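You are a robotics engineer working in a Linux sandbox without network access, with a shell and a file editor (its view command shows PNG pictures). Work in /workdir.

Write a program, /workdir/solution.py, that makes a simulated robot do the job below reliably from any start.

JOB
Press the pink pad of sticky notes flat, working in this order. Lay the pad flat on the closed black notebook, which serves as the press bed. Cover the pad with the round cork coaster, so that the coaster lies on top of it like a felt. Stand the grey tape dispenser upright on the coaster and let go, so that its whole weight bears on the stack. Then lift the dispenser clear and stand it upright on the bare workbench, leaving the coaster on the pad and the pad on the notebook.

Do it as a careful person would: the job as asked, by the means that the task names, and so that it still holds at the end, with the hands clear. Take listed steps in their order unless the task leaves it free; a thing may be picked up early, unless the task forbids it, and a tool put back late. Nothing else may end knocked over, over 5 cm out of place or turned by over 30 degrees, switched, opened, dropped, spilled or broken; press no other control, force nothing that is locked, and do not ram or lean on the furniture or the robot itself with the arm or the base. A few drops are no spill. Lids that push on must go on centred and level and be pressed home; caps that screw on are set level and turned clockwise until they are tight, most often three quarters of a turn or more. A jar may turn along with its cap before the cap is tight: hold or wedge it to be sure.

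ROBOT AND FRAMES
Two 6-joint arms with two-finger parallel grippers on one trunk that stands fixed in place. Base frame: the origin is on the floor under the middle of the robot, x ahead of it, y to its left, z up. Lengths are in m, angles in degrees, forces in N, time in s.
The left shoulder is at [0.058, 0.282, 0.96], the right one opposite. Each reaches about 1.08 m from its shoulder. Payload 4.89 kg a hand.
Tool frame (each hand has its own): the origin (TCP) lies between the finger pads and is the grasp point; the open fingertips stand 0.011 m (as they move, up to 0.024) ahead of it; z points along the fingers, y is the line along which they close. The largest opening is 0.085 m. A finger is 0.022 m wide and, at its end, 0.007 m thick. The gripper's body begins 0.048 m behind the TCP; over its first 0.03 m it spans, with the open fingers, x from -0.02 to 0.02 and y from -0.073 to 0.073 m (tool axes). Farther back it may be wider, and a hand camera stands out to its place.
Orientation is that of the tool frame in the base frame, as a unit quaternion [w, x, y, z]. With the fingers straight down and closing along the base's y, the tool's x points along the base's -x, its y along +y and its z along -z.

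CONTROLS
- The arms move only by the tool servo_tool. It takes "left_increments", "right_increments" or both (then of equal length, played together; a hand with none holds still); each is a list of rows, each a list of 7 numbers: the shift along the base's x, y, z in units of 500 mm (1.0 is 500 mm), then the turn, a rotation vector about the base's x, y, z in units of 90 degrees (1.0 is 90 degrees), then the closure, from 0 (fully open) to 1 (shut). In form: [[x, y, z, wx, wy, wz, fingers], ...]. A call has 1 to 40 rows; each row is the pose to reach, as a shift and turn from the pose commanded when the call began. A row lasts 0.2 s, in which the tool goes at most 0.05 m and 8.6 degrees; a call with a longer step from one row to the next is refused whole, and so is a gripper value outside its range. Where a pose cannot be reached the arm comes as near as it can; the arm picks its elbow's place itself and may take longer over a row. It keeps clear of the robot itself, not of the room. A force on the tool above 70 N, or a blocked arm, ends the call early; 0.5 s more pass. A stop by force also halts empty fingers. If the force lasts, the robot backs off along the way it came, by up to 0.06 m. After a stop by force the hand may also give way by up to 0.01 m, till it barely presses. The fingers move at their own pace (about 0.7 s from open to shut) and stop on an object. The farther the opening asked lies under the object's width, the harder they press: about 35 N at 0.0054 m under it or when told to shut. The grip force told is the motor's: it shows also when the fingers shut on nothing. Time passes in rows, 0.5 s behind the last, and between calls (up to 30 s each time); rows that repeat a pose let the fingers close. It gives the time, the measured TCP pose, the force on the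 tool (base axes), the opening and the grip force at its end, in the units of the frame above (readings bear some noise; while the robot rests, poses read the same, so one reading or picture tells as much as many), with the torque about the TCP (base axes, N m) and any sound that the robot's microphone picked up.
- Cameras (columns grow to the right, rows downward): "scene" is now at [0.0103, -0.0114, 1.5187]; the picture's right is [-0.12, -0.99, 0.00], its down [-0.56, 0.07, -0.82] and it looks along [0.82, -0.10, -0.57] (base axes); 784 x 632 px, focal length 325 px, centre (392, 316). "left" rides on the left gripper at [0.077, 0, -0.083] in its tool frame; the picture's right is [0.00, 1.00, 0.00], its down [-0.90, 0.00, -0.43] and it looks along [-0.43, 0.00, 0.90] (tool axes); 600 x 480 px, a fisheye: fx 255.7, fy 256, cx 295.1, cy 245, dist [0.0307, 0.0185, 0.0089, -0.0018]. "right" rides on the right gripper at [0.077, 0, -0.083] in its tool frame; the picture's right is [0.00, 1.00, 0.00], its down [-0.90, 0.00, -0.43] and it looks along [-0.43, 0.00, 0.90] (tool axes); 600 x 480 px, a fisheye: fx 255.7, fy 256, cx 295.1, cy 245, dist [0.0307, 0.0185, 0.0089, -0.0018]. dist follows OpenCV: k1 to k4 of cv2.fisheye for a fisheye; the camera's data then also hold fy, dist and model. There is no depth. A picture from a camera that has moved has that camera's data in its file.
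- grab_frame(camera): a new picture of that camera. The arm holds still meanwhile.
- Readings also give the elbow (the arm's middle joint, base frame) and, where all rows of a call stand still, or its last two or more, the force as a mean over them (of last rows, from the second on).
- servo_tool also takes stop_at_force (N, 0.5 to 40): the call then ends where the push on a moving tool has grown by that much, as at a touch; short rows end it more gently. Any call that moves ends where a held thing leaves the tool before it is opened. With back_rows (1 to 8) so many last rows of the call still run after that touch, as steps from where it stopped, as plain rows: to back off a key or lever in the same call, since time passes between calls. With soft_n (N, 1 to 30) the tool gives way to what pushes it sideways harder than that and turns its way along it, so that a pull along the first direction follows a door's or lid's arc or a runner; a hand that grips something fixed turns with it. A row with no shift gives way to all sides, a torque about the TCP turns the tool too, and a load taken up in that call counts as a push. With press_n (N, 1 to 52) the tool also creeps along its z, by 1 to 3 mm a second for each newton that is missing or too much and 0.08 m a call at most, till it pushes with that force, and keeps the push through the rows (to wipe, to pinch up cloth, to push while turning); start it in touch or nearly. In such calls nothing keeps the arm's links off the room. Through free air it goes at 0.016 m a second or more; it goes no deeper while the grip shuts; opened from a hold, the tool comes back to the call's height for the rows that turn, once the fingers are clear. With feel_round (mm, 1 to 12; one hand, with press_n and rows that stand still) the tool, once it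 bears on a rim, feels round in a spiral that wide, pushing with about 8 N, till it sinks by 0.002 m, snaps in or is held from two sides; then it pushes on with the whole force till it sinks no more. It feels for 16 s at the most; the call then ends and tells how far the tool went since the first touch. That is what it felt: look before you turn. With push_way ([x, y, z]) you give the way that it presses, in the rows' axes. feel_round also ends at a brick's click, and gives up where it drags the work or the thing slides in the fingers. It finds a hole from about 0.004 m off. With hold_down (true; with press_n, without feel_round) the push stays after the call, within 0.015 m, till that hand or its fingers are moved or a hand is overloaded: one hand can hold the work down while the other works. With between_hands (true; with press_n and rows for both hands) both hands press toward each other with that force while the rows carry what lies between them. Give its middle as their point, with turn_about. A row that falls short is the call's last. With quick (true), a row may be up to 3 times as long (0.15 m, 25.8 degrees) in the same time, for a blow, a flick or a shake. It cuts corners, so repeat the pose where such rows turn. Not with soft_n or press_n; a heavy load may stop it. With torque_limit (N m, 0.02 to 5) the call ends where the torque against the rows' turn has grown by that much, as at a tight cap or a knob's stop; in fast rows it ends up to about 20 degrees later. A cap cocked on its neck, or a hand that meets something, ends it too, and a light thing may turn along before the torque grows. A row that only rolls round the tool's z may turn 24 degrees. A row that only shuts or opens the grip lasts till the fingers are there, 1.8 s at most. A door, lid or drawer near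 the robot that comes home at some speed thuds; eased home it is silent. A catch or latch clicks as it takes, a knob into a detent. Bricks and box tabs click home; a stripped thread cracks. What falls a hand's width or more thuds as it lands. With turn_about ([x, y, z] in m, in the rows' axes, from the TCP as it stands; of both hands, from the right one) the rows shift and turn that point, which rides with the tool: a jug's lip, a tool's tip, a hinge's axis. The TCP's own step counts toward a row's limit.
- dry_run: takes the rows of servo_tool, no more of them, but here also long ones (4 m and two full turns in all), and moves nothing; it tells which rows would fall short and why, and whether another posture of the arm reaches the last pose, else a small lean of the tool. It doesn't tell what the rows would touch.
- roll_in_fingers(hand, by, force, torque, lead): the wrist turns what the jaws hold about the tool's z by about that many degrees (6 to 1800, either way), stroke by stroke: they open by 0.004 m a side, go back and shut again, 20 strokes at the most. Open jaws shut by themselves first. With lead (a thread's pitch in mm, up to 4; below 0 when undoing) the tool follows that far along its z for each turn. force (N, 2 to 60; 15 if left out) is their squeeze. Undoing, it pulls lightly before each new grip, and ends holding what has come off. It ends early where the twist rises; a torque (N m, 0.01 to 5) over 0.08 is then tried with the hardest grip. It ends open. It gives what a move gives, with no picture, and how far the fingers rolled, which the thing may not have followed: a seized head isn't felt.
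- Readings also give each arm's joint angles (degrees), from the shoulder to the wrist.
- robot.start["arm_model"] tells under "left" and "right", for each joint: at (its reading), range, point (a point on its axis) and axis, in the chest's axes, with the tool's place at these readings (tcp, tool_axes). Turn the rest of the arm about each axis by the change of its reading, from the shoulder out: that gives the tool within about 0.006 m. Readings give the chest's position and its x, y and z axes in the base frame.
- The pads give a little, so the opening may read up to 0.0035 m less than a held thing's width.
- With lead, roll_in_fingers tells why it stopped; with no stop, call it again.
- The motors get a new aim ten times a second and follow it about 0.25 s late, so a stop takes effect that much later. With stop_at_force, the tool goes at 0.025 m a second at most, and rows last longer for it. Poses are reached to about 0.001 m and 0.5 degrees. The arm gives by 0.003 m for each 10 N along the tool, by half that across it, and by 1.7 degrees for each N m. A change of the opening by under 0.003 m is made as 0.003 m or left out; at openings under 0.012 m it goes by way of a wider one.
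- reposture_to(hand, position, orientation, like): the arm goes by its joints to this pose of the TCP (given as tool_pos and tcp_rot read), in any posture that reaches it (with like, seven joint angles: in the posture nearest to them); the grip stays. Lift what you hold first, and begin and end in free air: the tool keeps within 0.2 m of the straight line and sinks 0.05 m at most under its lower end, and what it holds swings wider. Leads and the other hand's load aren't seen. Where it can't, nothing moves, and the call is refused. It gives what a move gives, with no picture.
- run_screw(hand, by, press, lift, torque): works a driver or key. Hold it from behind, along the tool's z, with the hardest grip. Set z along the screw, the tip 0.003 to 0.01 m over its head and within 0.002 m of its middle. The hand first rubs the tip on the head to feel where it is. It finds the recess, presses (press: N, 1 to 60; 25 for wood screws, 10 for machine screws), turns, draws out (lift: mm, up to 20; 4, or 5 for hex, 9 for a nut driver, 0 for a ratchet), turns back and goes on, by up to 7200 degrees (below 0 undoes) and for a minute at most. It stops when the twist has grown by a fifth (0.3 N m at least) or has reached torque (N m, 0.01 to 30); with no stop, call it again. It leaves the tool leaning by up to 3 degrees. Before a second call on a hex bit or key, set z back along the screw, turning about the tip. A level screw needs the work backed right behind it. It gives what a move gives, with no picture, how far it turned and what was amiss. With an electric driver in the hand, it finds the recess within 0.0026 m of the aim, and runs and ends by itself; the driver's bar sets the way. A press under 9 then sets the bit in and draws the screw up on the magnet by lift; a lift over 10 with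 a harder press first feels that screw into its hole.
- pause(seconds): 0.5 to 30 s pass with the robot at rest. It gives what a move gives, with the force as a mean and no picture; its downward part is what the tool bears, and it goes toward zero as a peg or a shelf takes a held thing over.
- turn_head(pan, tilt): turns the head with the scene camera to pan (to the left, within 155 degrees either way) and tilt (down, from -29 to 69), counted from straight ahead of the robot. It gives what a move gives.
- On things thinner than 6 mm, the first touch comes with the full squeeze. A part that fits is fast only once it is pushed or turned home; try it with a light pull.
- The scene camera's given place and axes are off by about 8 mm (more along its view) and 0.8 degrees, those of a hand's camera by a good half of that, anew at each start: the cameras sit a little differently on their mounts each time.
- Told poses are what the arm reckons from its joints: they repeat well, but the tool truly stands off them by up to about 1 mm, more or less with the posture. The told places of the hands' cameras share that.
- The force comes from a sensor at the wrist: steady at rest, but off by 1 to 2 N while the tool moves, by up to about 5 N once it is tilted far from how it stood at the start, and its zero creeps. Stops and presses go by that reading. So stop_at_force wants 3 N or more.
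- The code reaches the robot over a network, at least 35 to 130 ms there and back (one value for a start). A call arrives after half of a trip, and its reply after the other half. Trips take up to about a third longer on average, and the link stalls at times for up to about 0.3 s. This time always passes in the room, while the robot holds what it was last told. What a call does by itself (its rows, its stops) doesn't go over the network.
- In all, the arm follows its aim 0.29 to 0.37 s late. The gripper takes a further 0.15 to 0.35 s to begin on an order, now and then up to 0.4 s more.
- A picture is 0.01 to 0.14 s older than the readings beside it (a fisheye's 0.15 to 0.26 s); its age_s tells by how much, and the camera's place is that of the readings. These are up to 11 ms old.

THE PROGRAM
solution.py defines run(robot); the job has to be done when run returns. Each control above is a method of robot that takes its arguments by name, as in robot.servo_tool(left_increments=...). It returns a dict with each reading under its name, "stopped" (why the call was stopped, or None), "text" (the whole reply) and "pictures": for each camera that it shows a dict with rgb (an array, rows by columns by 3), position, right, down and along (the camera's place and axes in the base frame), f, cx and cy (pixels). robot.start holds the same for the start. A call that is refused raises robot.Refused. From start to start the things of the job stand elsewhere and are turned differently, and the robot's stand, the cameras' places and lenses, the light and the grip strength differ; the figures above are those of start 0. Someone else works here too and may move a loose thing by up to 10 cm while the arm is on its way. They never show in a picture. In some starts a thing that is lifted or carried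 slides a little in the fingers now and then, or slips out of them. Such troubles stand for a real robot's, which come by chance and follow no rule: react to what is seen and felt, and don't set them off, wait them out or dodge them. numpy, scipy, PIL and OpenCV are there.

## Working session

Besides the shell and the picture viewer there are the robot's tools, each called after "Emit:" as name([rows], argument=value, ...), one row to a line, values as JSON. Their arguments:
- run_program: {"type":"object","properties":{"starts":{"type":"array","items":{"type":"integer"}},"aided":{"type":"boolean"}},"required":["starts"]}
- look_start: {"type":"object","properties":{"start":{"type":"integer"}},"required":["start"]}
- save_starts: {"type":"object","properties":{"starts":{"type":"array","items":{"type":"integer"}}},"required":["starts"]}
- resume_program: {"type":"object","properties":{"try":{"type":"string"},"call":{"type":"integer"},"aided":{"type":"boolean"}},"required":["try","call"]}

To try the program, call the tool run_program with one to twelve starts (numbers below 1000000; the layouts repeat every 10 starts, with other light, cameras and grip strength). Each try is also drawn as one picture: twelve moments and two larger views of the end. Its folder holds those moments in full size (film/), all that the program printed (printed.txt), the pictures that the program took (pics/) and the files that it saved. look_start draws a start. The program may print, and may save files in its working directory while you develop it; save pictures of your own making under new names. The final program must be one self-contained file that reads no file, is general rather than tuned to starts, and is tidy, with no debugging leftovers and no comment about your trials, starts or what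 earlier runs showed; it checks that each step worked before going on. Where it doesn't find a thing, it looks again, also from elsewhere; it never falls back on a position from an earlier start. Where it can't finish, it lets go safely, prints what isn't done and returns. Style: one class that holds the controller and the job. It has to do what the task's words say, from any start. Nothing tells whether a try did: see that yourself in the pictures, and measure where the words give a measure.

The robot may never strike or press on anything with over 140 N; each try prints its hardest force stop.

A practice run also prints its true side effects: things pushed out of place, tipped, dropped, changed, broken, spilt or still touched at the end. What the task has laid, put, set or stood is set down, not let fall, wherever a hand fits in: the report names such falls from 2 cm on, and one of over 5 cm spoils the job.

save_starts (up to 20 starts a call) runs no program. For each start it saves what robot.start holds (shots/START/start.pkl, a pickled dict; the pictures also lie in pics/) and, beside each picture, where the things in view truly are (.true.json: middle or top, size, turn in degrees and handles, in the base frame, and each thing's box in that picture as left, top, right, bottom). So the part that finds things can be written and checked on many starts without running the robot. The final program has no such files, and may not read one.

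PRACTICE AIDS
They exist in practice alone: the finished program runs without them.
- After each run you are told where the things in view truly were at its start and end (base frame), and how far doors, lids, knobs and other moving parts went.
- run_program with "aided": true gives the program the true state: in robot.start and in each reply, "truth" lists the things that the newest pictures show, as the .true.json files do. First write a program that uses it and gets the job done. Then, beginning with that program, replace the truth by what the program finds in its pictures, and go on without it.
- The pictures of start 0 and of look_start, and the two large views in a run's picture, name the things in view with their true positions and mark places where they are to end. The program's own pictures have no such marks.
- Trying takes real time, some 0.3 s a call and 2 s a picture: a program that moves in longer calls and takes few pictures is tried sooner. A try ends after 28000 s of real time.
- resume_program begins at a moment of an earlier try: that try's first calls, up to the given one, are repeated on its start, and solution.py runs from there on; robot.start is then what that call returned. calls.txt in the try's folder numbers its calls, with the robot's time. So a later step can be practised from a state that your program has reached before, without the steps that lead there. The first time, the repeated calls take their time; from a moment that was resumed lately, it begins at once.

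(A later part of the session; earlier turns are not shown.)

View /workdir/dev/m0.png

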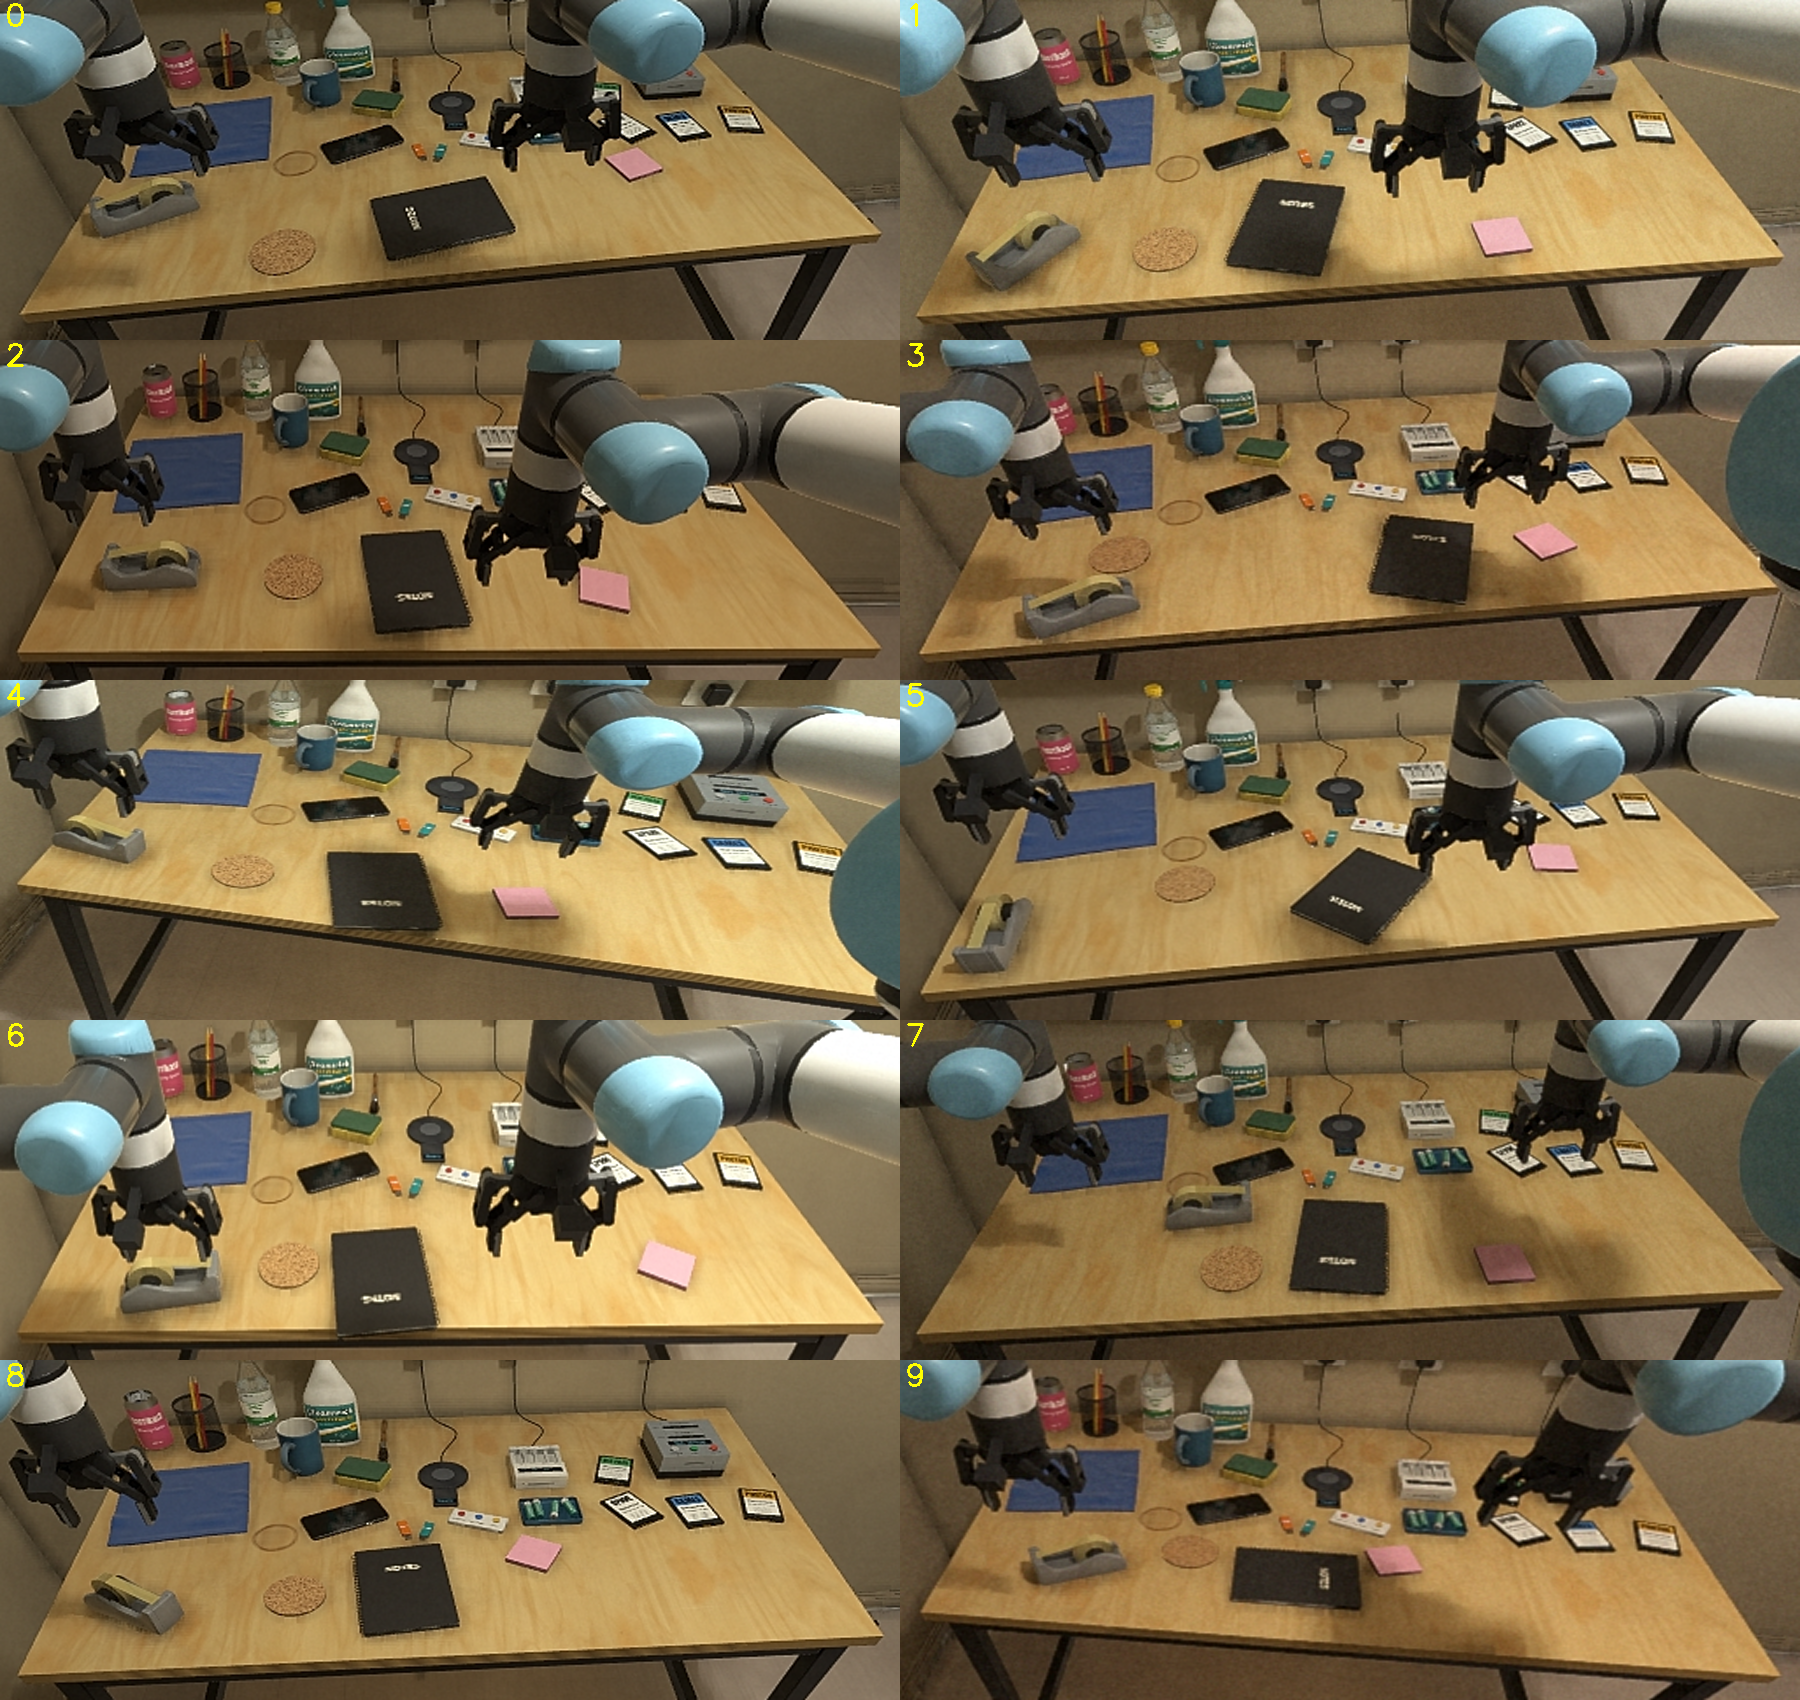

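```bash
cd /workdir; cat > dev/base.py <<'E'
import numpy as np, cv2, pickle
from scipy.spatial.transform import Rotation as Rot

def down(yaw, lean=0.0):
    return Rot.from_euler('z', yaw, degrees=True) * Rot.from_euler('y', 180+lean, degrees=True)

class B:
    def __init__(s, robot):
        s.r=robot; s.last=robot.start; s.cl={'left':0.0,'right':0.0}; s.n=0
        s.truth={}
        s.note(robot.start)
    def note(s,r):
        s.last=r
        t=r.get('truth')
        if t:
            if isinstance(t,dict): t=t.get('things',t)
            for x in t: s.truth[x['name']]=x
        return r
    def pos(s,h): return np.array(s.last[h+'_tool_pos'])
    def rot(s,h):
        w,x,y,z=s.last[h+'_tcp_rot']; return Rot.from_quat([x,y,z,w])
    def rows(s,h,p,R,n,cl):
        dp=np.array(p)-s.pos(h); dr=(R*s.rot(h).inv()).as_rotvec(degrees=True)
        return [list(dp*k/n/0.5)+list(dr*k/n/90)+[cl] for k in range(1,n+1)]
    def go(s,tg,step=0.04,hold=0,**kw):
        n=1
        T={}
        for h,(p,R,cl) in tg.items():
            p=s.pos(h) if p is None else np.array(p,float); R=s.rot(h) if R is None else R
            if cl is not None: s.cl[h]=cl
            T[h]=(p,R)
            n=max(n,int(np.ceil(np.linalg.norm(p-s.pos(h))/step)),int(np.ceil(np.degrees((R*s.rot(h).inv()).magnitude())/8)))
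        n=min(n,40-hold)
        a={}
        for h,(p,R) in T.items():
            rows=s.rows(h,p,R,n,s.cl[h]); rows+= [rows[-1]]*hold
            a[h+'_increments']=[[float(v) for v in r] for r in rows]
        r=s.note(s.r.servo_tool(**a,**kw))
        for h in tg:
            print(f"{r['clock']:.1f}",h,'aim',np.round(T[h][0],4),'at',r[h+'_tool_pos'],'F',r[h+'_ft_force'],'T',r[h+'_torque'],'w',r[h+'_width'],'g',r[h+'_grasp_force'],r['stopped'])
        return r
    def mv(s,h,p=None,R=None,cl=None,**kw): return s.go({h:(p,R,cl)},**kw)
    def pic(s,cam):
        r=s.r.grab_frame(camera=cam)
        t=r.get('truth')
        if t:
            if isinstance(t,dict): t=t.get('things',t)
            for x in t: s.truth[x['name']]=x
        return r
E
cat dev/base.py > solution.py; cat >> solution.py <<'E'

def run(robot):
    b=B(robot)
    c=np.array(b.truth['coaster']['centre']); d=b.truth['tape dispenser']; p=b.truth['sticky notes']
    r=b.mv('left',[d['centre'][0]+0.0,d['centre'][1],0.95],down(d['yaw']+90))
    print(r['text']); print(r.keys(), r.get('pictures',{}).keys())
    r=b.pic('left'); print(r['text']); print(r.keys())
    b.mv('left',[d['centre'][0]+0.0,d['centre'][1],0.88],down(d['yaw']+90))
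    b.pic('left')
    b.mv('left',[d['centre'][0]+0.0,d['centre'][1],0.88],down(d['yaw']))
    b.pic('left')
    b.mv('left',[c[0]+0.04,c[1],0.88],down(0))
    b.pic('left')
    b.mv('right',[p['centre'][0],p['centre'][1],0.86],down(19))
    b.pic('right')
    # chord grip, coaster toward the camera
    x=c[0]+0.0275+0.011+0.002
    b.mv('left',[x,c[1],0.79],down(0))
    b.pic('left')
    r=b.mv('left',[x,c[1],0.765],down(0),stop_at_force=4,step=0.003)
    print(r['text'])
    z=b.pos('left')[2]
    b.mv('left',[x,c[1],z+0.004],down(0))
    b.pic('left')
    for w in (0.081,0.078,0.075):
        b.mv('left',cl=1-w/0.085,hold=4)
        b.pic('left'); print(b.truth['coaster'])
    b.mv('left',[x,c[1],z+0.05],down(0),step=0.01)
    b.pic('left'); print(b.truth['coaster'])
    b.note(robot.pause(seconds=5))
    b.pic('left'); print(b.truth['coaster'],b.last['left_width'])
    b.pic('scene')
E
```

```text
(no output)
```

Emit:
run_program(starts=[0], aided=true)

```text
start 0: the program ran to its end; ended at 31 s after 26 calls; force stops 0; side effects: none; picture: runs/002_start0/film.png
truly, at the start (base frame, m): sticky notes middle [0.831, -0.413, 0.765], turned 109.0 degrees; notebook middle [0.727, -0.048, 0.766], turned 11.0 degrees; coaster middle [0.679, 0.202, 0.763], turned 73.0 degrees; tape dispenser middle [0.8, 0.433, 0.796], turned -67.0 degrees; plywood workbench top [0.97, -0.1, 0.76], turned 180.0 degrees
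truly, at the end (base frame, m): sticky notes middle [0.831, -0.413, 0.765], turned 109.0 degrees; notebook middle [0.727, -0.048, 0.766], turned 11.0 degrees; coaster middle [0.677, 0.202, 0.763], turned 74.0 degrees; tape dispenser middle [0.8, 0.433, 0.796], turned -67.0 degrees; plywood workbench top [0.97, -0.1, 0.76], turned 180.0 degrees; spare drive middle [0.959, -0.443, 0.763], turned 22.0 degrees; rechargeable battery middle [0.964, -0.326, 0.771], turned -167.0 degrees; rechargeable battery middle [0.957, -0.297, 0.771], turned -12.0 degrees; battery tray middle [0.96, -0.29, 0.767], turned 180.0 degrees; games drive middle [0.949, -0.558, 0.763], turned 4.0 degrees; rechargeable battery middle [0.963, -0.268, 0.771], turned -177.0 degrees; rechargeable battery middle [0.956, -0.251, 0.771], turned -176.0 degrees; remote dim key middle [0.932, -0.188, 0.771], slid to -0.0 (shut 0.0, open 0.002); mobile phone middle [0.965, 0.087, 0.764], turned -156.0 degrees; old files drive middle [1.098, -0.44, 0.763], turned -22.0 degrees; remote colour key middle [0.945, -0.157, 0.771], slid to -0.0 (shut 0.0, open 0.002)
truly, parts that move: remote colour key slides from 0 (shut) to 2 (open) mm: -0 at the start, -0 to -0 on the way, -0 at the end; remote dim key slides from 0 (shut) to 2 (open) mm: -0 at the start, -0 to -0 on the way, -0 at the end
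5 0.202  0.765 ] at [0.7188, 0.2018, 0.7706] F [0.0, 0.6, 1.3] T [-0.06, 0.0, 0.01] w 0.0853 g 0.1 stopped in row 9 (left hand): the force on the tool changed by as much as was asked; the commanded pose now lies on the row's line, as far along as the tool got
clock: 16.4
left_tool_pos: [0.7188, 0.2018, 0.7706]
left_tcp_rot: [0.0, -0.001, 1.0, 0.002]
left_ft_force: [0.0, 0.6, 1.3]
left_torque: [-0.06, 0.0, 0.01]
left_width: 0.0853
left_grasp_force: 0.1
left_joint angles: [7.3, 42.6, 0.0, 88.9, 131.6, 90.2, 7.4]
left_elbow: [0.3451, 0.3771, 1.2729]
right_tool_pos: [0.8312, -0.4129, 0.8597]
right_tcp_rot: [0.002, -0.164, 0.986, 0.001]
right_ft_force: [-0.5, 0.4, 0.7]
right_torque: [-0.05, -0.06, 0.01]
right_width: 0.0853
right_grasp_force: 0.0
right_joint angles: [-9.5, 44.9, 0.0, 69.0, 114.2, 89.8, -28.5]
right_elbow: [0.3571, -0.463, 1.2611]
left joints allow a turn about the tool's z of: [180.0, -160.0]
chest position: [-0.0001, -0.0, 0.96]
chest axes: [[1.0, 0.0, 0.0], [0.0, 1.0, 0.0], [0.0, 0.0, 1.0]]
head pan, tilt: [-6.7, 34.5]
stopped in row 9 (left hand): the force on the tool changed by as much as was asked; the commanded pose now lies on the row's line, as far along as the tool got
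17.4 left aim [0.7195 0.202  0.7746] at [0.7199, 0.2016, 0.7748] F [-0.1, -0.3, -0.5] T [0.04, -0.02, 0.0] w 0.0853 g 0.0 None
19.6 left aim [0.7199 0.2016 0.7748] at [0.72, 0.2016, 0.7749] F [-0.1, 0.0, 0.0] T [0.0, -0.02, 0.0] w 0.0813 g 0.0 None
{'name': 'coaster', 'centre': [0.679, 0.202, 0.763], 'size': [0.1, 0.1, 0.006], 'yaw': 73.0, 'tilt': 0, 'foot_top_z': [0.76, 0.766]}
21.4 left aim [0.72   0.2016 0.7749] at [0.72, 0.2016, 0.7749] F [0.2, 0.0, -0.2] T [0.0, 0.02, 0.01] w 0.0785 g 0.0 None
{'name': 'coaster', 'centre': [0.677, 0.202, 0.763], 'size': [0.1, 0.1, 0.006], 'yaw': 74.0, 'tilt': 0, 'foot_top_z': [0.76, 0.766]}
23.3 left aim [0.72   0.2016 0.7749] at [0.72, 0.2016, 0.7749] F [0.0, 0.0, -0.3] T [0.01, 0.0, 0.0] w 0.0751 g 0.1 None
{'name': 'coaster', 'centre': [0.677, 0.202, 0.763], 'size': [0.1, 0.1, 0.006], 'yaw': 74.0, 'tilt': 0, 'foot_top_z': [0.76, 0.766]}
25.1 left aim [0.7195 0.202  0.8206] at [0.7195, 0.202, 0.8204] F [-0.1, 0.4, 0.5] T [-0.04, -0.03, -0.01] w 0.0751 g 0.0 None
{'name': 'coaster', 'centre': [0.677, 0.202, 0.763], 'size': [0.1, 0.1, 0.006], 'yaw': 74.0, 'tilt': 0, 'foot_top_z': [0.76, 0.766]}
{'name': 'coaster', 'centre': [0.677, 0.202, 0.763], 'size': [0.1, 0.1, 0.006], 'yaw': 74.0, 'tilt': 0, 'foot_top_z': [0.76, 0.766]} 0.0751
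```

```bash
cd /workdir; ls runs/002_start0 runs/002_start0/pics; cat runs/002_start0/printed.txt | head -70; cat runs/002_start0/calls.txt | cut -c1-200
```

```text
runs/002_start0:
calls.txt
film
film.png
pics
printed.txt
solution.py

runs/002_start0/pics:
000_left.json
000_left.png
000_right.json
000_right.png
000_scene.json
000_scene.png
002_left.json
002_left.png
004_left.json
004_left.png
007_left.json
007_left.png
009_left.json
009_left.png
012_right.json
012_right.png
014_left.json
014_left.png
017_left.json
017_left.png
020_left.json
020_left.png
022_left.json
022_left.png
025_left.json
025_left.png
027_left.json
027_left.png
030_left.json
030_left.png
031_scene.json
031_scene.png
2.4 left aim [0.8   0.433 0.95 ] at [0.8, 0.4333, 0.9495] F [0.1, 0.4, -0.2] T [-0.06, 0.0, 0.01] w 0.0853 g 0.0 None
clock: 2.4
left_tool_pos: [0.8, 0.4333, 0.9495]
left_tcp_rot: [-0.001, -0.199, 0.98, -0.002]
left_ft_force: [0.1, 0.4, -0.2]
left_torque: [-0.06, 0.0, 0.01]
left_width: 0.0853
left_grasp_force: 0.0
left_joint angles: [-11.5, 36.3, 0.0, 70.1, 106.4, 89.8, 11.5]
left_elbow: [0.3079, 0.4631, 1.302]
right_tool_pos: [0.5343, -0.1704, 1.0593]
right_tcp_rot: [0.001, 0.001, 1.0, 0.001]
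right_ft_force: [-0.3, 0.6, 0.2]
right_torque: [-0.09, -0.03, 0.01]
right_width: 0.0853
right_grasp_force: 0.1
right_joint angles: [13.2, 4.7, 0.0, 97.5, 102.3, 89.9, 13.3]
right_elbow: [0.0919, -0.405, 1.3841]
left joints allow a turn about the tool's z of: [180.0, -160.0]
chest position: [-0.0001, 0.0001, 0.96]
chest axes: [[1.0, 0.0, 0.0], [0.0, 1.0, -0.0001], [0.0, 0.0001, 1.0]]
head pan, tilt: [-6.7, 34.5]
dict_keys(['stopped', 'text', 'clock', 'left_tool_pos', 'left_tcp_rot', 'left_ft_force', 'left_torque', 'left_width', 'left_grasp_force', 'left_joint angles', 'left_elbow', 'right_tool_pos', 'right_tcp_rot', 'right_ft_force', 'right_torque', 'right_width', 'right_grasp_force', 'right_joint angles', 'right_elbow', "left joints allow a turn about the tool's z of", 'chest position', 'chest axes', 'head pan, tilt', 'truth', 'pictures']) dict_keys([])
taken
dict_keys(['stopped', 'text', 'taken', 'truth', 'pictures'])
3.6 left aim [0.8   0.433 0.88 ] at [0.7994, 0.4326, 0.8806] F [0.1, 0.3, 0.0] T [-0.04, 0.01, 0.01] w 0.0853 g 0.1 None
6.8 left aim [0.8   0.433 0.88 ] at [0.8001, 0.433, 0.8804] F [0.4, -0.3, 0.6] T [0.04, 0.05, 0.01] w 0.0853 g 0.0 None
9.4 left aim [0.719 0.202 0.88 ] at [0.72, 0.2022, 0.8794] F [0.0, 0.1, 0.1] T [-0.02, 0.0, 0.01] w 0.0853 g 0.0 None
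12.5 right aim [ 0.831 -0.413  0.86 ] at [0.8313, -0.4128, 0.8599] F [-0.3, 0.7, 0.9] T [-0.09, -0.04, 0.01] w 0.0853 g 0.1 None
13.9 left aim [0.7195 0.202  0.79  ] at [0.7192, 0.2024, 0.7904] F [0.2, -0.3, 0.0] T [0.03, 0.02, 0.01] w 0.0853 g 0.0 None
16.4 left aim [0.7195 0.202  0.765 ] at [0.7188, 0.2018, 0.7706] F [0.0, 0.6, 1.3] T [-0.06, 0.0, 0.01] w 0.0853 g 0.1 stopped in row 9 (left hand): the force on the tool changed by as much as was asked; the commanded pose now lies on the row's line, as far along as the tool got
clock: 16.4
left_tool_pos: [0.7188, 0.2018, 0.7706]
left_tcp_rot: [0.0, -0.001, 1.0, 0.002]
left_ft_force: [0.0, 0.6, 1.3]
left_torque: [-0.06, 0.0, 0.01]
left_width: 0.0853
left_grasp_force: 0.1
left_joint angles: [7.3, 42.6, 0.0, 88.9, 131.6, 90.2, 7.4]
left_elbow: [0.3451, 0.3771, 1.2729]
right_tool_pos: [0.8312, -0.4129, 0.8597]
right_tcp_rot: [0.002, -0.164, 0.986, 0.001]
right_ft_force: [-0.5, 0.4, 0.7]
right_torque: [-0.05, -0.06, 0.01]
right_width: 0.0853
right_grasp_force: 0.0
right_joint angles: [-9.5, 44.9, 0.0, 69.0, 114.2, 89.8, -28.5]
right_elbow: [0.3571, -0.463, 1.2611]
left joints allow a turn about the tool's z of: [180.0, -160.0]
chest position: [-0.0001, -0.0, 0.96]
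chest axes: [[1.0, 0.0, 0.0], [0.0, 1.0, 0.0], [0.0, 0.0, 1.0]]
head pan, tilt: [-6.7, 34.5]
stopped in row 9 (left hand): the force on the tool changed by as much as was asked; the commanded pose now lies on the row's line, as far along as the tool got
17.4 left aim [0.7195 0.202  0.7746] at [0.7199, 0.2016, 0.7748] F [-0.1, -0.3, -0.5] T [0.04, -0.02, 0.0] w 0.0853 g 0.0 None
19.6 left aim [0.7199 0.2016 0.7748] at [0.72, 0.2016, 0.7749] F [-0.1, 0.0, 0.0] T [0.0, -0.02, 0.0] w 0.0813 g 0.0 None
{'name': 'coaster', 'centre': [0.679, 0.202, 0.763], 'size': [0.1, 0.1, 0.006], 'yaw': 73.0, 'tilt': 0, 'foot_top_z': [0.76, 0.766]}
21.4 left aim [0.72   0.2016 0.7749] at [0.72, 0.2016, 0.7749] F [0.2, 0.0, -0.2] T [0.0, 0.02, 0.01] w 0.0785 g 0.0 None
{'name': 'coaster', 'centre': [0.677, 0.202, 0.763], 'size': [0.1, 0.1, 0.006], 'yaw': 74.0, 'tilt': 0, 'foot_top_z': [0.76, 0.766]}
23.3 left aim [0.72   0.2016 0.7749] at [0.72, 0.2016, 0.7749] F [0.0, 0.0, -0.3] T [0.01, 0.0, 0.0] w 0.0751 g 0.1 None
{'name': 'coaster', 'centre': [0.677, 0.202, 0.763], 'size': [0.1, 0.1, 0.006], 'yaw': 74.0, 'tilt': 0, 'foot_top_z': [0.76, 0.766]}
25.1 left aim [0.7195 0.202  0.8206] at [0.7195, 0.202, 0.8204] F [-0.1, 0.4, 0.5] T [-0.04, -0.03, -0.01] w 0.0751 g 0.0 None
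{'name': 'coaster', 'centre': [0.677, 0.202, 0.763], 'size': [0.1, 0.1, 0.006], 'yaw': 74.0, 'tilt': 0, 'foot_top_z': [0.76, 0.766]}
{'name': 'coaster', 'centre': [0.677, 0.202, 0.763], 'size': [0.1, 0.1, 0.006], 'yaw': 74.0, 'tilt': 0, 'foot_top_z': [0.76, 0.766]} 0.0751
1 2.4 s servo_tool
2 2.4 s grab_frame
3 3.6 s servo_tool
4 3.6 s grab_frame
5 6.8 s servo_tool
6 6.9 s grab_frame
7 9.4 s servo_tool
8 9.5 s grab_frame
9 12.5 s servo_tool
10 12.5 s grab_frame
11 13.9 s servo_tool
12 13.9 s grab_frame
13 16.4 s servo_tool
14 17.4 s servo_tool
15 17.5 s grab_frame
16 19.6 s servo_tool
17 19.7 s grab_frame
18 21.4 s servo_tool
19 21.5 s grab_frame
20 23.3 s servo_tool
21 23.4 s grab_frame
22 25.1 s servo_tool
23 25.2 s grab_frame
24 30.8 s pause
25 30.8 s grab_frame
26 30.9 s grab_frame
```

```bash
cd /workdir; cat > dev/mont.py <<'E'
import cv2, numpy as np, sys, glob
out=sys.argv[1]; cols=int(sys.argv[2]); fs=sys.argv[3:]
ims=[]
for f in fs:
    im=cv2.resize(cv2.imread(f),(600,480),interpolation=cv2.INTER_AREA)
    cv2.putText(im,f.split('/')[-1][:-4],(5,20),0,0.6,(0,255,255),2); ims.append(im)
while len(ims)%cols: ims.append(np.zeros_like(ims[0]))
cv2.imwrite(out,np.vstack([np.hstack(ims[i:i+cols]) for i in range(0,len(ims),cols)]))
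E
P=runs/002_start0/pics; python3 dev/mont.py dev/a.png 3 $P/002_left.png $P/004_left.png $P/007_left.png $P/009_left.png $P/012_right.png $P/014_left.png $P/017_left.png $P/022_left.png $P/025_left.png
```

```text
(no output)
```

View /workdir/dev/a.png

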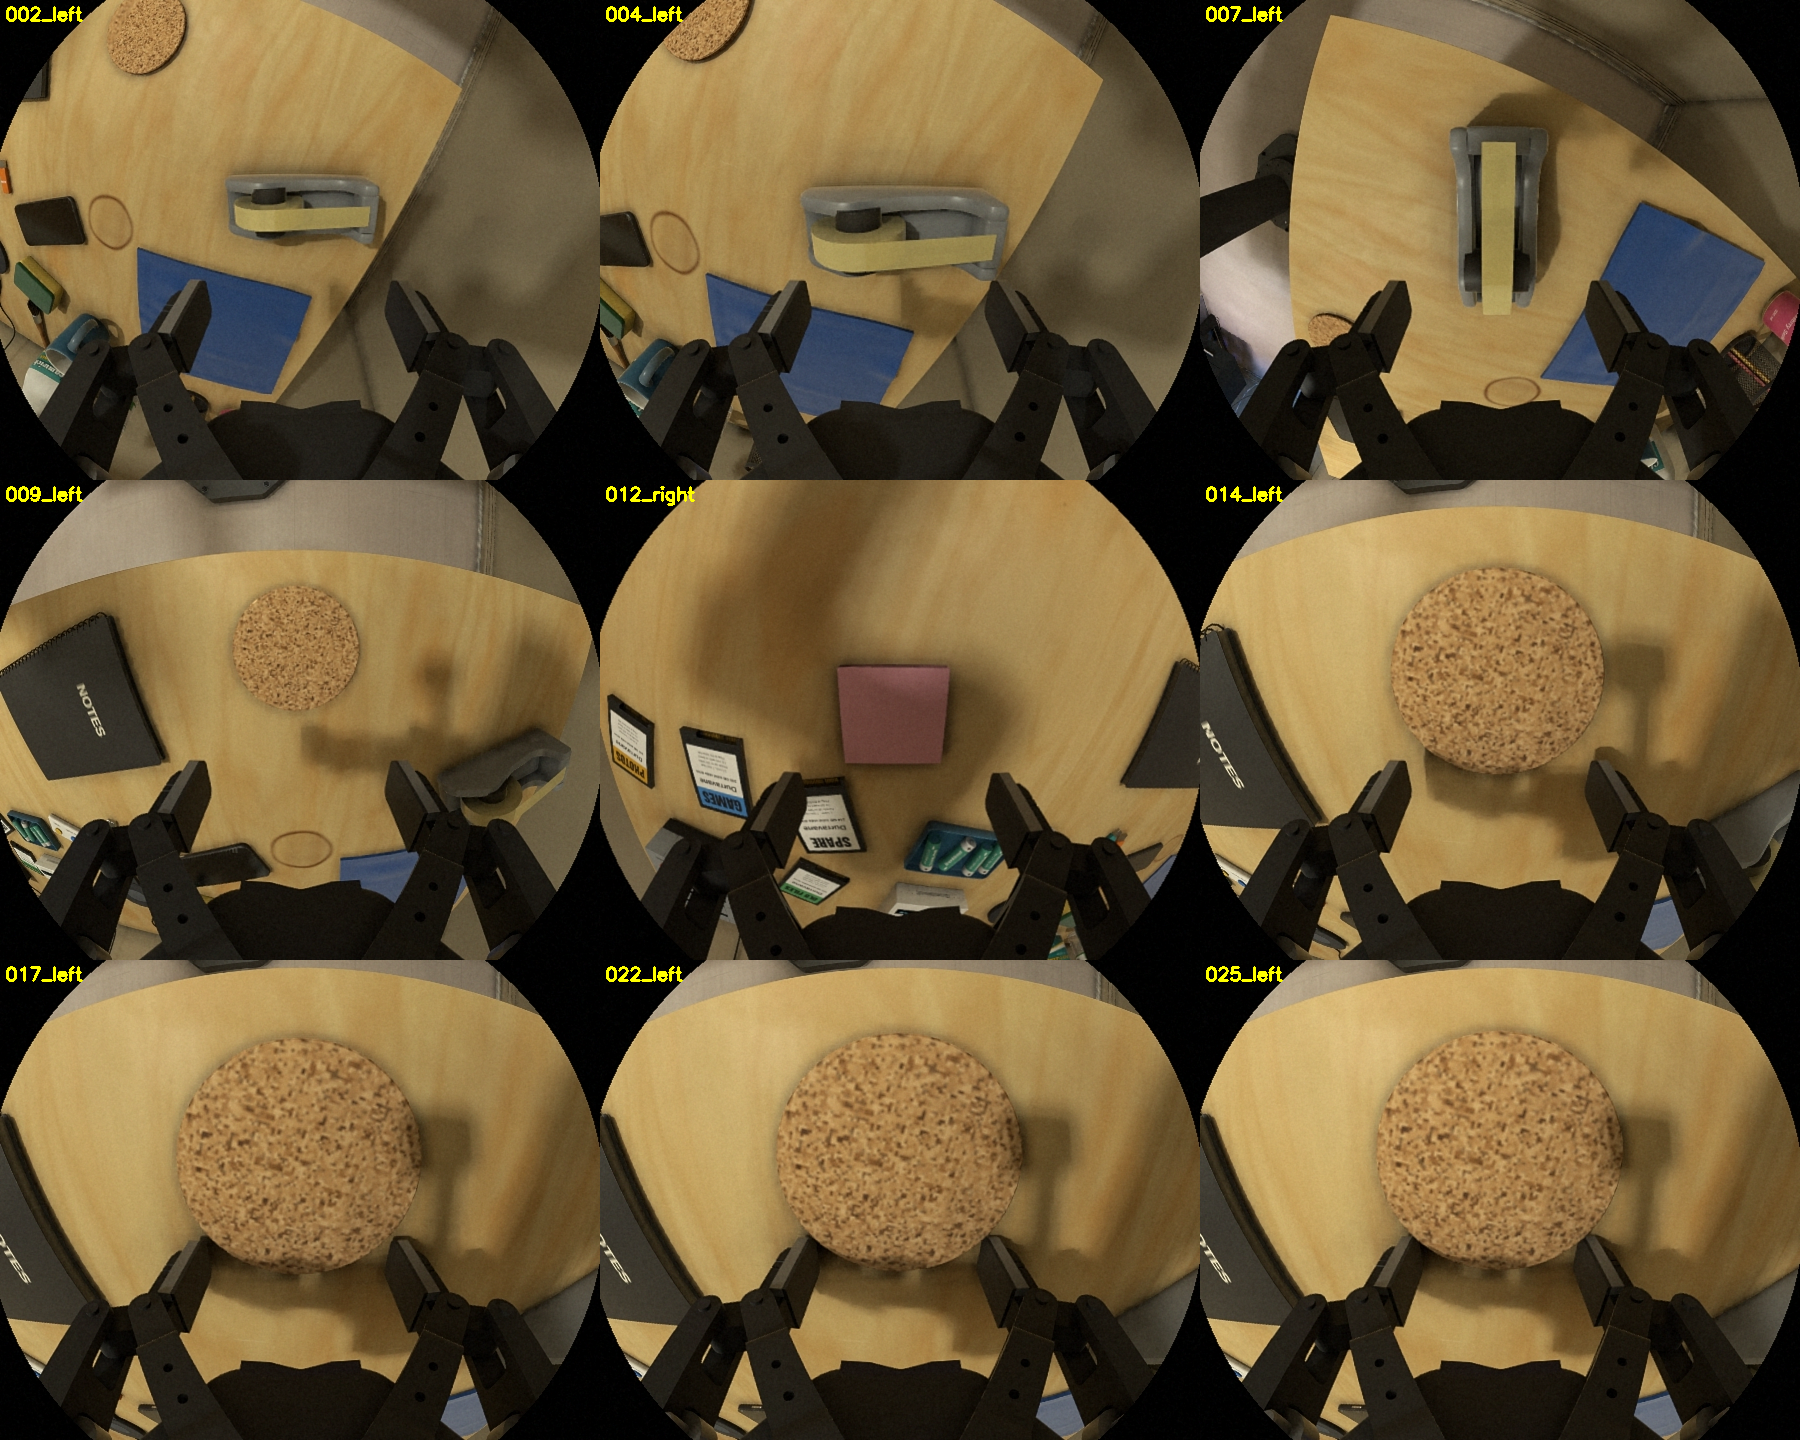

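```bash
cd /workdir; cat dev/base.py > solution.py; cat >> solution.py <<'E'

def run(robot):
    b=B(robot)
    b.mv('left',[0.72,0.202,0.85],down(0))
    b.pic('left')
    c=np.array(b.truth['coaster']['centre'])
    for z,w in ((0.7735,0.0),(0.7728,0.080)):
        c=np.array(b.truth['coaster']['centre'])
        x=c[0]+0.0265+0.011
        b.mv('left',[x+0.008,c[1],0.79],down(0),cl=0)
        b.mv('left',[x+0.008,c[1],z],down(0),step=0.005)
        b.mv('left',[x-0.004,c[1],z],down(0),step=0.002)
        b.pic('left'); print(b.truth['coaster'])
        b.mv('left',cl=1-max(w,0.07)/0.085,hold=4)
        b.pic('left'); print(b.truth['coaster'])
        b.mv('left',[x-0.004,c[1],z+0.015],down(0),step=0.005)
        b.pic('left'); print(b.truth['coaster'])
        b.mv('left',[x-0.004,c[1],z+0.001],down(0),step=0.005)
        b.mv('left',cl=0,hold=3)
        b.mv('left',[x+0.004,c[1],0.83],down(0))
    b.go({'left':([0.7,0.2,0.9],down(-90),0.5),'right':([0.7,-0.1,0.9],down(90),0.5)})
    for tilt in (0,3,6,10):
      for gap in (0.13,0.12,0.11,0.10):
        RL=Rot.from_euler('x',-tilt,degrees=True)*down(-90); RR=Rot.from_euler('x',tilt,degrees=True)*down(90)
        r=robot.dry_run(left_increments=b.rows('left',[0.7,0.05+gap/2,0.9],RL,4,0.5),right_increments=b.rows('right',[0.7,0.05-gap/2,0.9],RR,4,0.5))
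        print(tilt,gap,r['text'])
    print(r)
    for gap in (0.14,0.12,0.11):
        b.go({'left':([0.7,0.05+gap/2,0.9],down(-90),0.5),'right':([0.7,0.05-gap/2,0.9],down(90),0.5)},step=0.01)
        b.pic('scene')
E
```

```text
(no output)
```

Emit:
run_program(starts=[0], aided=true)

```text
start 0: the program ran to its end; ended at 38 s after 47 calls; force stops 0; side effects: none; picture: runs/003_start0/film.png
truly, at the start (base frame, m): sticky notes middle [0.831, -0.413, 0.765], turned 109.0 degrees; notebook middle [0.727, -0.048, 0.766], turned 11.0 degrees; coaster middle [0.679, 0.202, 0.763], turned 73.0 degrees; tape dispenser middle [0.8, 0.433, 0.796], turned -67.0 degrees; plywood workbench top [0.97, -0.1, 0.76], turned 180.0 degrees
truly, at the end (base frame, m): notebook middle [0.727, -0.048, 0.766], turned 11.0 degrees; coaster middle [0.665, 0.202, 0.763], turned 74.0 degrees; tape dispenser middle [0.8, 0.433, 0.796], turned -67.0 degrees; plywood workbench top [0.97, -0.1, 0.76], turned 180.0 degrees; teal memory stick middle [0.914, -0.06, 0.764], turned -108.0 degrees; orange memory stick middle [0.922, -0.023, 0.764], turned -76.0 degrees; mobile phone middle [0.965, 0.087, 0.764], turned -156.0 degrees; remote power key middle [0.957, -0.127, 0.771], slid to -0.0 (shut 0.0, open 0.002); light strip remote middle [0.94, -0.155, 0.765], turned 180.0 degrees; remote colour key middle [0.945, -0.157, 0.771], slid to -0.0 (shut 0.0, open 0.002); remote dim key middle [0.932, -0.188, 0.771], slid to -0.0 (shut 0.0, open 0.002); rechargeable battery middle [0.956, -0.251, 0.771], turned -176.0 degrees; rechargeable battery middle [0.963, -0.268, 0.771], turned -177.0 degrees; battery tray middle [0.96, -0.29, 0.767], turned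 180.0 degrees; rechargeable battery middle [0.957, -0.297, 0.771], turned -12.0 degrees; wireless charging pad middle [1.072, -0.1, 0.764], turned 180.0 degrees
truly, parts that move: remote colour key slides from 0 (shut) to 2 (open) mm: -0 at the start, -0 to -0 on the way, -0 at the end; remote dim key slides from 0 (shut) to 2 (open) mm: -0 at the start, -0 to -0 on the way, -0 at the end; remote power key slides from 0 (shut) to 2 (open) mm: -0 at the start, -0 to -0 on the way, -0 at the end
e': [0.7, 1.26], 'yaw': 180.0}, {'name': 'teal memory stick', 'centre': [0.914, -0.06, 0.764], 'size': [0.018, 0.008, 0.054], 'yaw': -108.0, 'tilt': 90, 'foot_top_z': [0.76, 0.768]}, {'name': 'orange memory stick', 'centre': [0.922, -0.023, 0.764], 'size': [0.018, 0.008, 0.054], 'yaw': -76.0, 'tilt': 90, 'foot_top_z': [0.76, 0.768]}, {'name': 'remote dim key', 'centre': [0.932, -0.188, 0.771], 'handles': [[0.932, -0.188, 0.773]], 'moves': 'slides', 'axis': [0.0, 0.0, -1.0], 'now': -0.0, 'shut_open': [0.0, 0.002]}, {'name': 'light strip remote', 'centre': [0.94, -0.155, 0.765], 'size': [0.079, 0.114, 0.011], 'yaw': 180.0, 'tilt': 0, 'foot_top_z': [0.76, 0.771]}, {'name': 'remote colour key', 'centre': [0.945, -0.157, 0.771], 'handles': [[0.945, -0.157, 0.773]], 'moves': 'slides', 'axis': [0.0, 0.0, -1.0], 'now': -0.0, 'shut_open': [0.0, 0.002]}, {'name': 'mobile phone', 'centre': [0.965, 0.087, 0.764], 'size': [0.073, 0.152, 0.009], 'yaw': -156.0, 'tilt': 0, 'foot_top_z': [0.76, 0.769]}, {'name': 'rechargeable battery', 'centre': [0.956, -0.251, 0.771], 'size': [0.05, 0.014, 0.014], 'yaw': -176.0, 'tilt': 9, 'foot_top_z': [0.763, 0.779]}, {'name': 'rechargeable battery', 'centre': [0.963, -0.268, 0.771], 'size': [0.05, 0.014, 0.014], 'yaw': -177.0, 'tilt': 9, 'foot_top_z': [0.763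, 0.779]}, {'name': 'rechargeable battery', 'centre': [0.957, -0.297, 0.771], 'size': [0.05, 0.014, 0.014], 'yaw': -12.0, 'tilt': 9, 'foot_top_z': [0.763, 0.779]}, {'name': 'battery tray', 'centre': [0.96, -0.29, 0.767], 'size': [0.075, 0.11, 0.014], 'yaw': 180.0, 'tilt': 0, 'foot_top_z': [0.76, 0.774]}, {'name': 'rechargeable battery', 'centre': [0.964, -0.326, 0.771], 'size': [0.05, 0.014, 0.014], 'yaw': -167.0, 'tilt': 9, 'foot_top_z': [0.763, 0.779]}], 'pictures': {}}
35.4 left aim [0.7  0.12 0.9 ] at [0.7, 0.1198, 0.8996] F [0.2, 0.5, 0.0] T [-0.06, 0.04, 0.01] w 0.0425 g 0.1 None
35.4 right aim [ 0.7  -0.02  0.9 ] at [0.7002, -0.0199, 0.9002] F [-0.3, 0.4, 0.5] T [-0.05, -0.05, 0.0] w 0.0425 g 0.1 None
36.5 left aim [0.7  0.11 0.9 ] at [0.7, 0.11, 0.9] F [0.0, 0.6, 0.4] T [-0.08, 0.01, 0.0] w 0.0425 g 0.0 None
36.5 right aim [ 0.7  -0.01  0.9 ] at [0.7005, -0.0099, 0.9004] F [-1.1, 0.6, 0.9] T [-0.09, -0.14, 0.01] w 0.0425 g 0.1 None
37.5 left aim [0.7   0.105 0.9  ] at [0.7002, 0.1051, 0.9002] F [-0.2, 0.2, 0.1] T [-0.01, -0.03, 0.0] w 0.0425 g 0.0 None
37.5 right aim [ 0.7   -0.005  0.9  ] at [0.7, -0.0051, 0.8995] F [-0.8, 0.1, 1.0] T [-0.01, -0.1, 0.0] w 0.0425 g 0.0 None
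```

```bash
cd /workdir; d=$(ls -d runs/* | tail -1); cat $d/printed.txt | cut -c1-400; ls $d/pics/*.png
```

```text
2.2 left aim [0.72  0.202 0.85 ] at [0.7192, 0.2018, 0.8497] F [0.0, 0.5, -0.1] T [-0.07, -0.02, 0.01] w 0.0853 g 0.0 None
3.4 left aim [0.7245 0.202  0.79  ] at [0.7249, 0.2024, 0.7898] F [0.2, -0.1, -0.4] T [0.01, 0.01, 0.02] w 0.0853 g 0.1 None
5.0 left aim [0.7245 0.202  0.7735] at [0.7247, 0.2014, 0.7736] F [0.0, -0.3, 0.1] T [0.05, -0.01, 0.02] w 0.0853 g 0.1 None
7.1 left aim [0.7125 0.202  0.7735] at [0.7124, 0.2023, 0.7739] F [0.7, 0.3, 0.2] T [-0.05, 0.07, 0.01] w 0.0853 g 0.0 None
{'name': 'coaster', 'centre': [0.677, 0.202, 0.763], 'size': [0.1, 0.1, 0.006], 'yaw': 73.0, 'tilt': 0, 'foot_top_z': [0.76, 0.766]}
9.7 left aim [0.7124 0.2023 0.7739] at [0.7139, 0.2023, 0.782] F [-1.4, 0.7, 15.9] T [-0.02, 0.2, -0.01] w 0.0697 g 7.5 None
{'name': 'coaster', 'centre': [0.676, 0.202, 0.763], 'size': [0.1, 0.1, 0.006], 'yaw': 73.0, 'tilt': 0, 'foot_top_z': [0.76, 0.766]}
10.9 left aim [0.7125 0.202  0.7885] at [0.7121, 0.2026, 0.7825] F [0.9, -0.1, 3.2] T [-0.06, 0.0, 0.03] w 0.0677 g 1.3 None
{'name': 'coaster', 'centre': [0.675, 0.202, 0.763], 'size': [0.1, 0.1, 0.006], 'yaw': 73.0, 'tilt': 0, 'foot_top_z': [0.76, 0.766]}
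12.2 left aim [0.7125 0.202  0.7745] at [0.7122, 0.2016, 0.7816] F [-4.9, 2.0, 19.5] T [0.15, 0.27, 0.0] w 0.07 g 7.8 None
15.0 left aim [0.7122 0.2016 0.7816] at [0.7122, 0.2017, 0.7828] F [-0.3, 0.3, -0.1] T [-0.03, -0.06, 0.01] w 0.0853 g 0.0 None
16.1 left aim [0.7205 0.202  0.83  ] at [0.7195, 0.2019, 0.8194] F [0.0, 0.0, 0.4] T [-0.01, -0.01, -0.01] w 0.0853 g 0.0 None
17.1 left aim [0.7205 0.202  0.79  ] at [0.7214, 0.2027, 0.7906] F [0.3, 0.2, 0.0] T [-0.02, 0.02, 0.02] w 0.0853 g 0.0 None
18.6 left aim [0.7205 0.202  0.7728] at [0.7204, 0.2016, 0.7726] F [0.3, 0.3, -0.3] T [-0.05, 0.04, 0.01] w 0.0853 g 0.1 None
20.5 left aim [0.7085 0.202  0.7728] at [0.7078, 0.2019, 0.7724] F [0.7, -0.1, 0.1] T [0.04, 0.07, 0.01] w 0.0853 g 0.1 None
{'name': 'coaster', 'centre': [0.672, 0.202, 0.763], 'size': [0.1, 0.1, 0.006], 'yaw': 73.0, 'tilt': 0, 'foot_top_z': [0.76, 0.766]}
22.6 left aim [0.7078 0.2019 0.7724] at [0.7077, 0.2016, 0.7726] F [-0.2, 0.1, 0.2] T [0.01, -0.05, 0.01] w 0.0802 g 0.1 None
{'name': 'coaster', 'centre': [0.665, 0.202, 0.763], 'size': [0.1, 0.1, 0.006], 'yaw': 74.0, 'tilt': 0, 'foot_top_z': [0.76, 0.766]}
24.2 left aim [0.7085 0.202  0.7878] at [0.7083, 0.2021, 0.7876] F [0.2, 0.3, -0.2] T [-0.04, 0.03, -0.01] w 0.0802 g 0.1 None
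{'name': 'coaster', 'centre': [0.665, 0.202, 0.763], 'size': [0.1, 0.1, 0.006], 'yaw': 74.0, 'tilt': 0, 'foot_top_z': [0.76, 0.766]}
25.6 left aim [0.7085 0.202  0.7738] at [0.709, 0.2023, 0.7737] F [0.2, -0.1, 0.2] T [0.02, 0.02, 0.02] w 0.0802 g 0.1 None
27.4 left aim [0.709  0.2023 0.7737] at [0.709, 0.2023, 0.7736] F [0.2, -0.4, 0.0] T [0.06, 0.01, 0.01] w 0.0853 g 0.1 None
28.5 left aim [0.7165 0.202  0.83  ] at [0.7167, 0.2018, 0.8304] F [0.0, 0.0, -0.1] T [0.0, -0.01, -0.02] w 0.0853 g 0.1 None
31.7 left aim [0.7 0.2 0.9] at [0.6998, 0.2002, 0.9] F [0.1, 0.0, -0.3] T [0.01, 0.0, -0.01] w 0.0425 g 0.1 None
31.7 right aim [ 0.7 -0.1  0.9] at [0.7, -0.1, 0.9] F [-0.6, 0.5, 0.4] T [-0.08, -0.08, -0.01] w 0.0425 g 0.1 None
0 0.13 every row is in reach
0 0.12 every row is in reach
0 0.11 every row is in reach
0 0.1 every row is in reach
3 0.13 every row is in reach
3 0.12 every row is in reach
3 0.11 every row is in reach
3 0.1 every row is in reach
6 0.13 every row is in reach
6 0.12 every row is in reach
6 0.11 every row is in reach
6 0.1 every row is in reach
10 0.13 every row is in reach
10 0.12 every row is in reach
10 0.11 every row is in reach
10 0.1 every row is in reach
{'stopped': None, 'text': 'every row is in reach', 'every row is in reach': '', 'truth': [{'name': 'sticky notes', 'centre': [0.831, -0.413, 0.765], 'size': [0.076, 0.076, 0.01], 'yaw': 109.0, 'tilt': 0, 'foot_top_z': [0.76, 0.77]}, {'name': 'notebook', 'centre': [0.727, -0.048, 0.766], 'size': [0.155, 0.21, 0.013], 'yaw': 11.0, 'tilt': 0, 'foot_top_z': [0.76, 0.773]}, {'name': 'coaster', 'centre'
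35.4 left aim [0.7  0.12 0.9 ] at [0.7, 0.1198, 0.8996] F [0.2, 0.5, 0.0] T [-0.06, 0.04, 0.01] w 0.0425 g 0.1 None
35.4 right aim [ 0.7  -0.02  0.9 ] at [0.7002, -0.0199, 0.9002] F [-0.3, 0.4, 0.5] T [-0.05, -0.05, 0.0] w 0.0425 g 0.1 None
36.5 left aim [0.7  0.11 0.9 ] at [0.7, 0.11, 0.9] F [0.0, 0.6, 0.4] T [-0.08, 0.01, 0.0] w 0.0425 g 0.0 None
36.5 right aim [ 0.7  -0.01  0.9 ] at [0.7005, -0.0099, 0.9004] F [-1.1, 0.6, 0.9] T [-0.09, -0.14, 0.01] w 0.0425 g 0.1 None
37.5 left aim [0.7   0.105 0.9  ] at [0.7002, 0.1051, 0.9002] F [-0.2, 0.2, 0.1] T [-0.01, -0.03, 0.0] w 0.0425 g 0.0 None
37.5 right aim [ 0.7   -0.005  0.9  ] at [0.7, -0.0051, 0.8995] F [-0.8, 0.1, 1.0] T [-0.01, -0.1, 0.0] w 0.0425 g 0.0 None
runs/003_start0/pics/000_left.png
runs/003_start0/pics/000_right.png
runs/003_start0/pics/000_scene.png
runs/003_start0/pics/002_left.png
runs/003_start0/pics/007_left.png
runs/003_start0/pics/009_left.png
runs/003_start0/pics/011_left.png
runs/003_start0/pics/020_left.png
runs/003_start0/pics/022_left.png
runs/003_start0/pics/025_left.png
runs/003_start0/pics/048_scene.png
runs/003_start0/pics/050_scene.png
runs/003_start0/pics/052_scene.png
```

```bash
cd /workdir; P=runs/003_start0/pics; python3 dev/mont.py dev/a.png 3 $P/007_left.png $P/009_left.png $P/011_left.png $P/020_left.png $P/022_left.png $P/052_scene.png
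```

```text
(no output)
```

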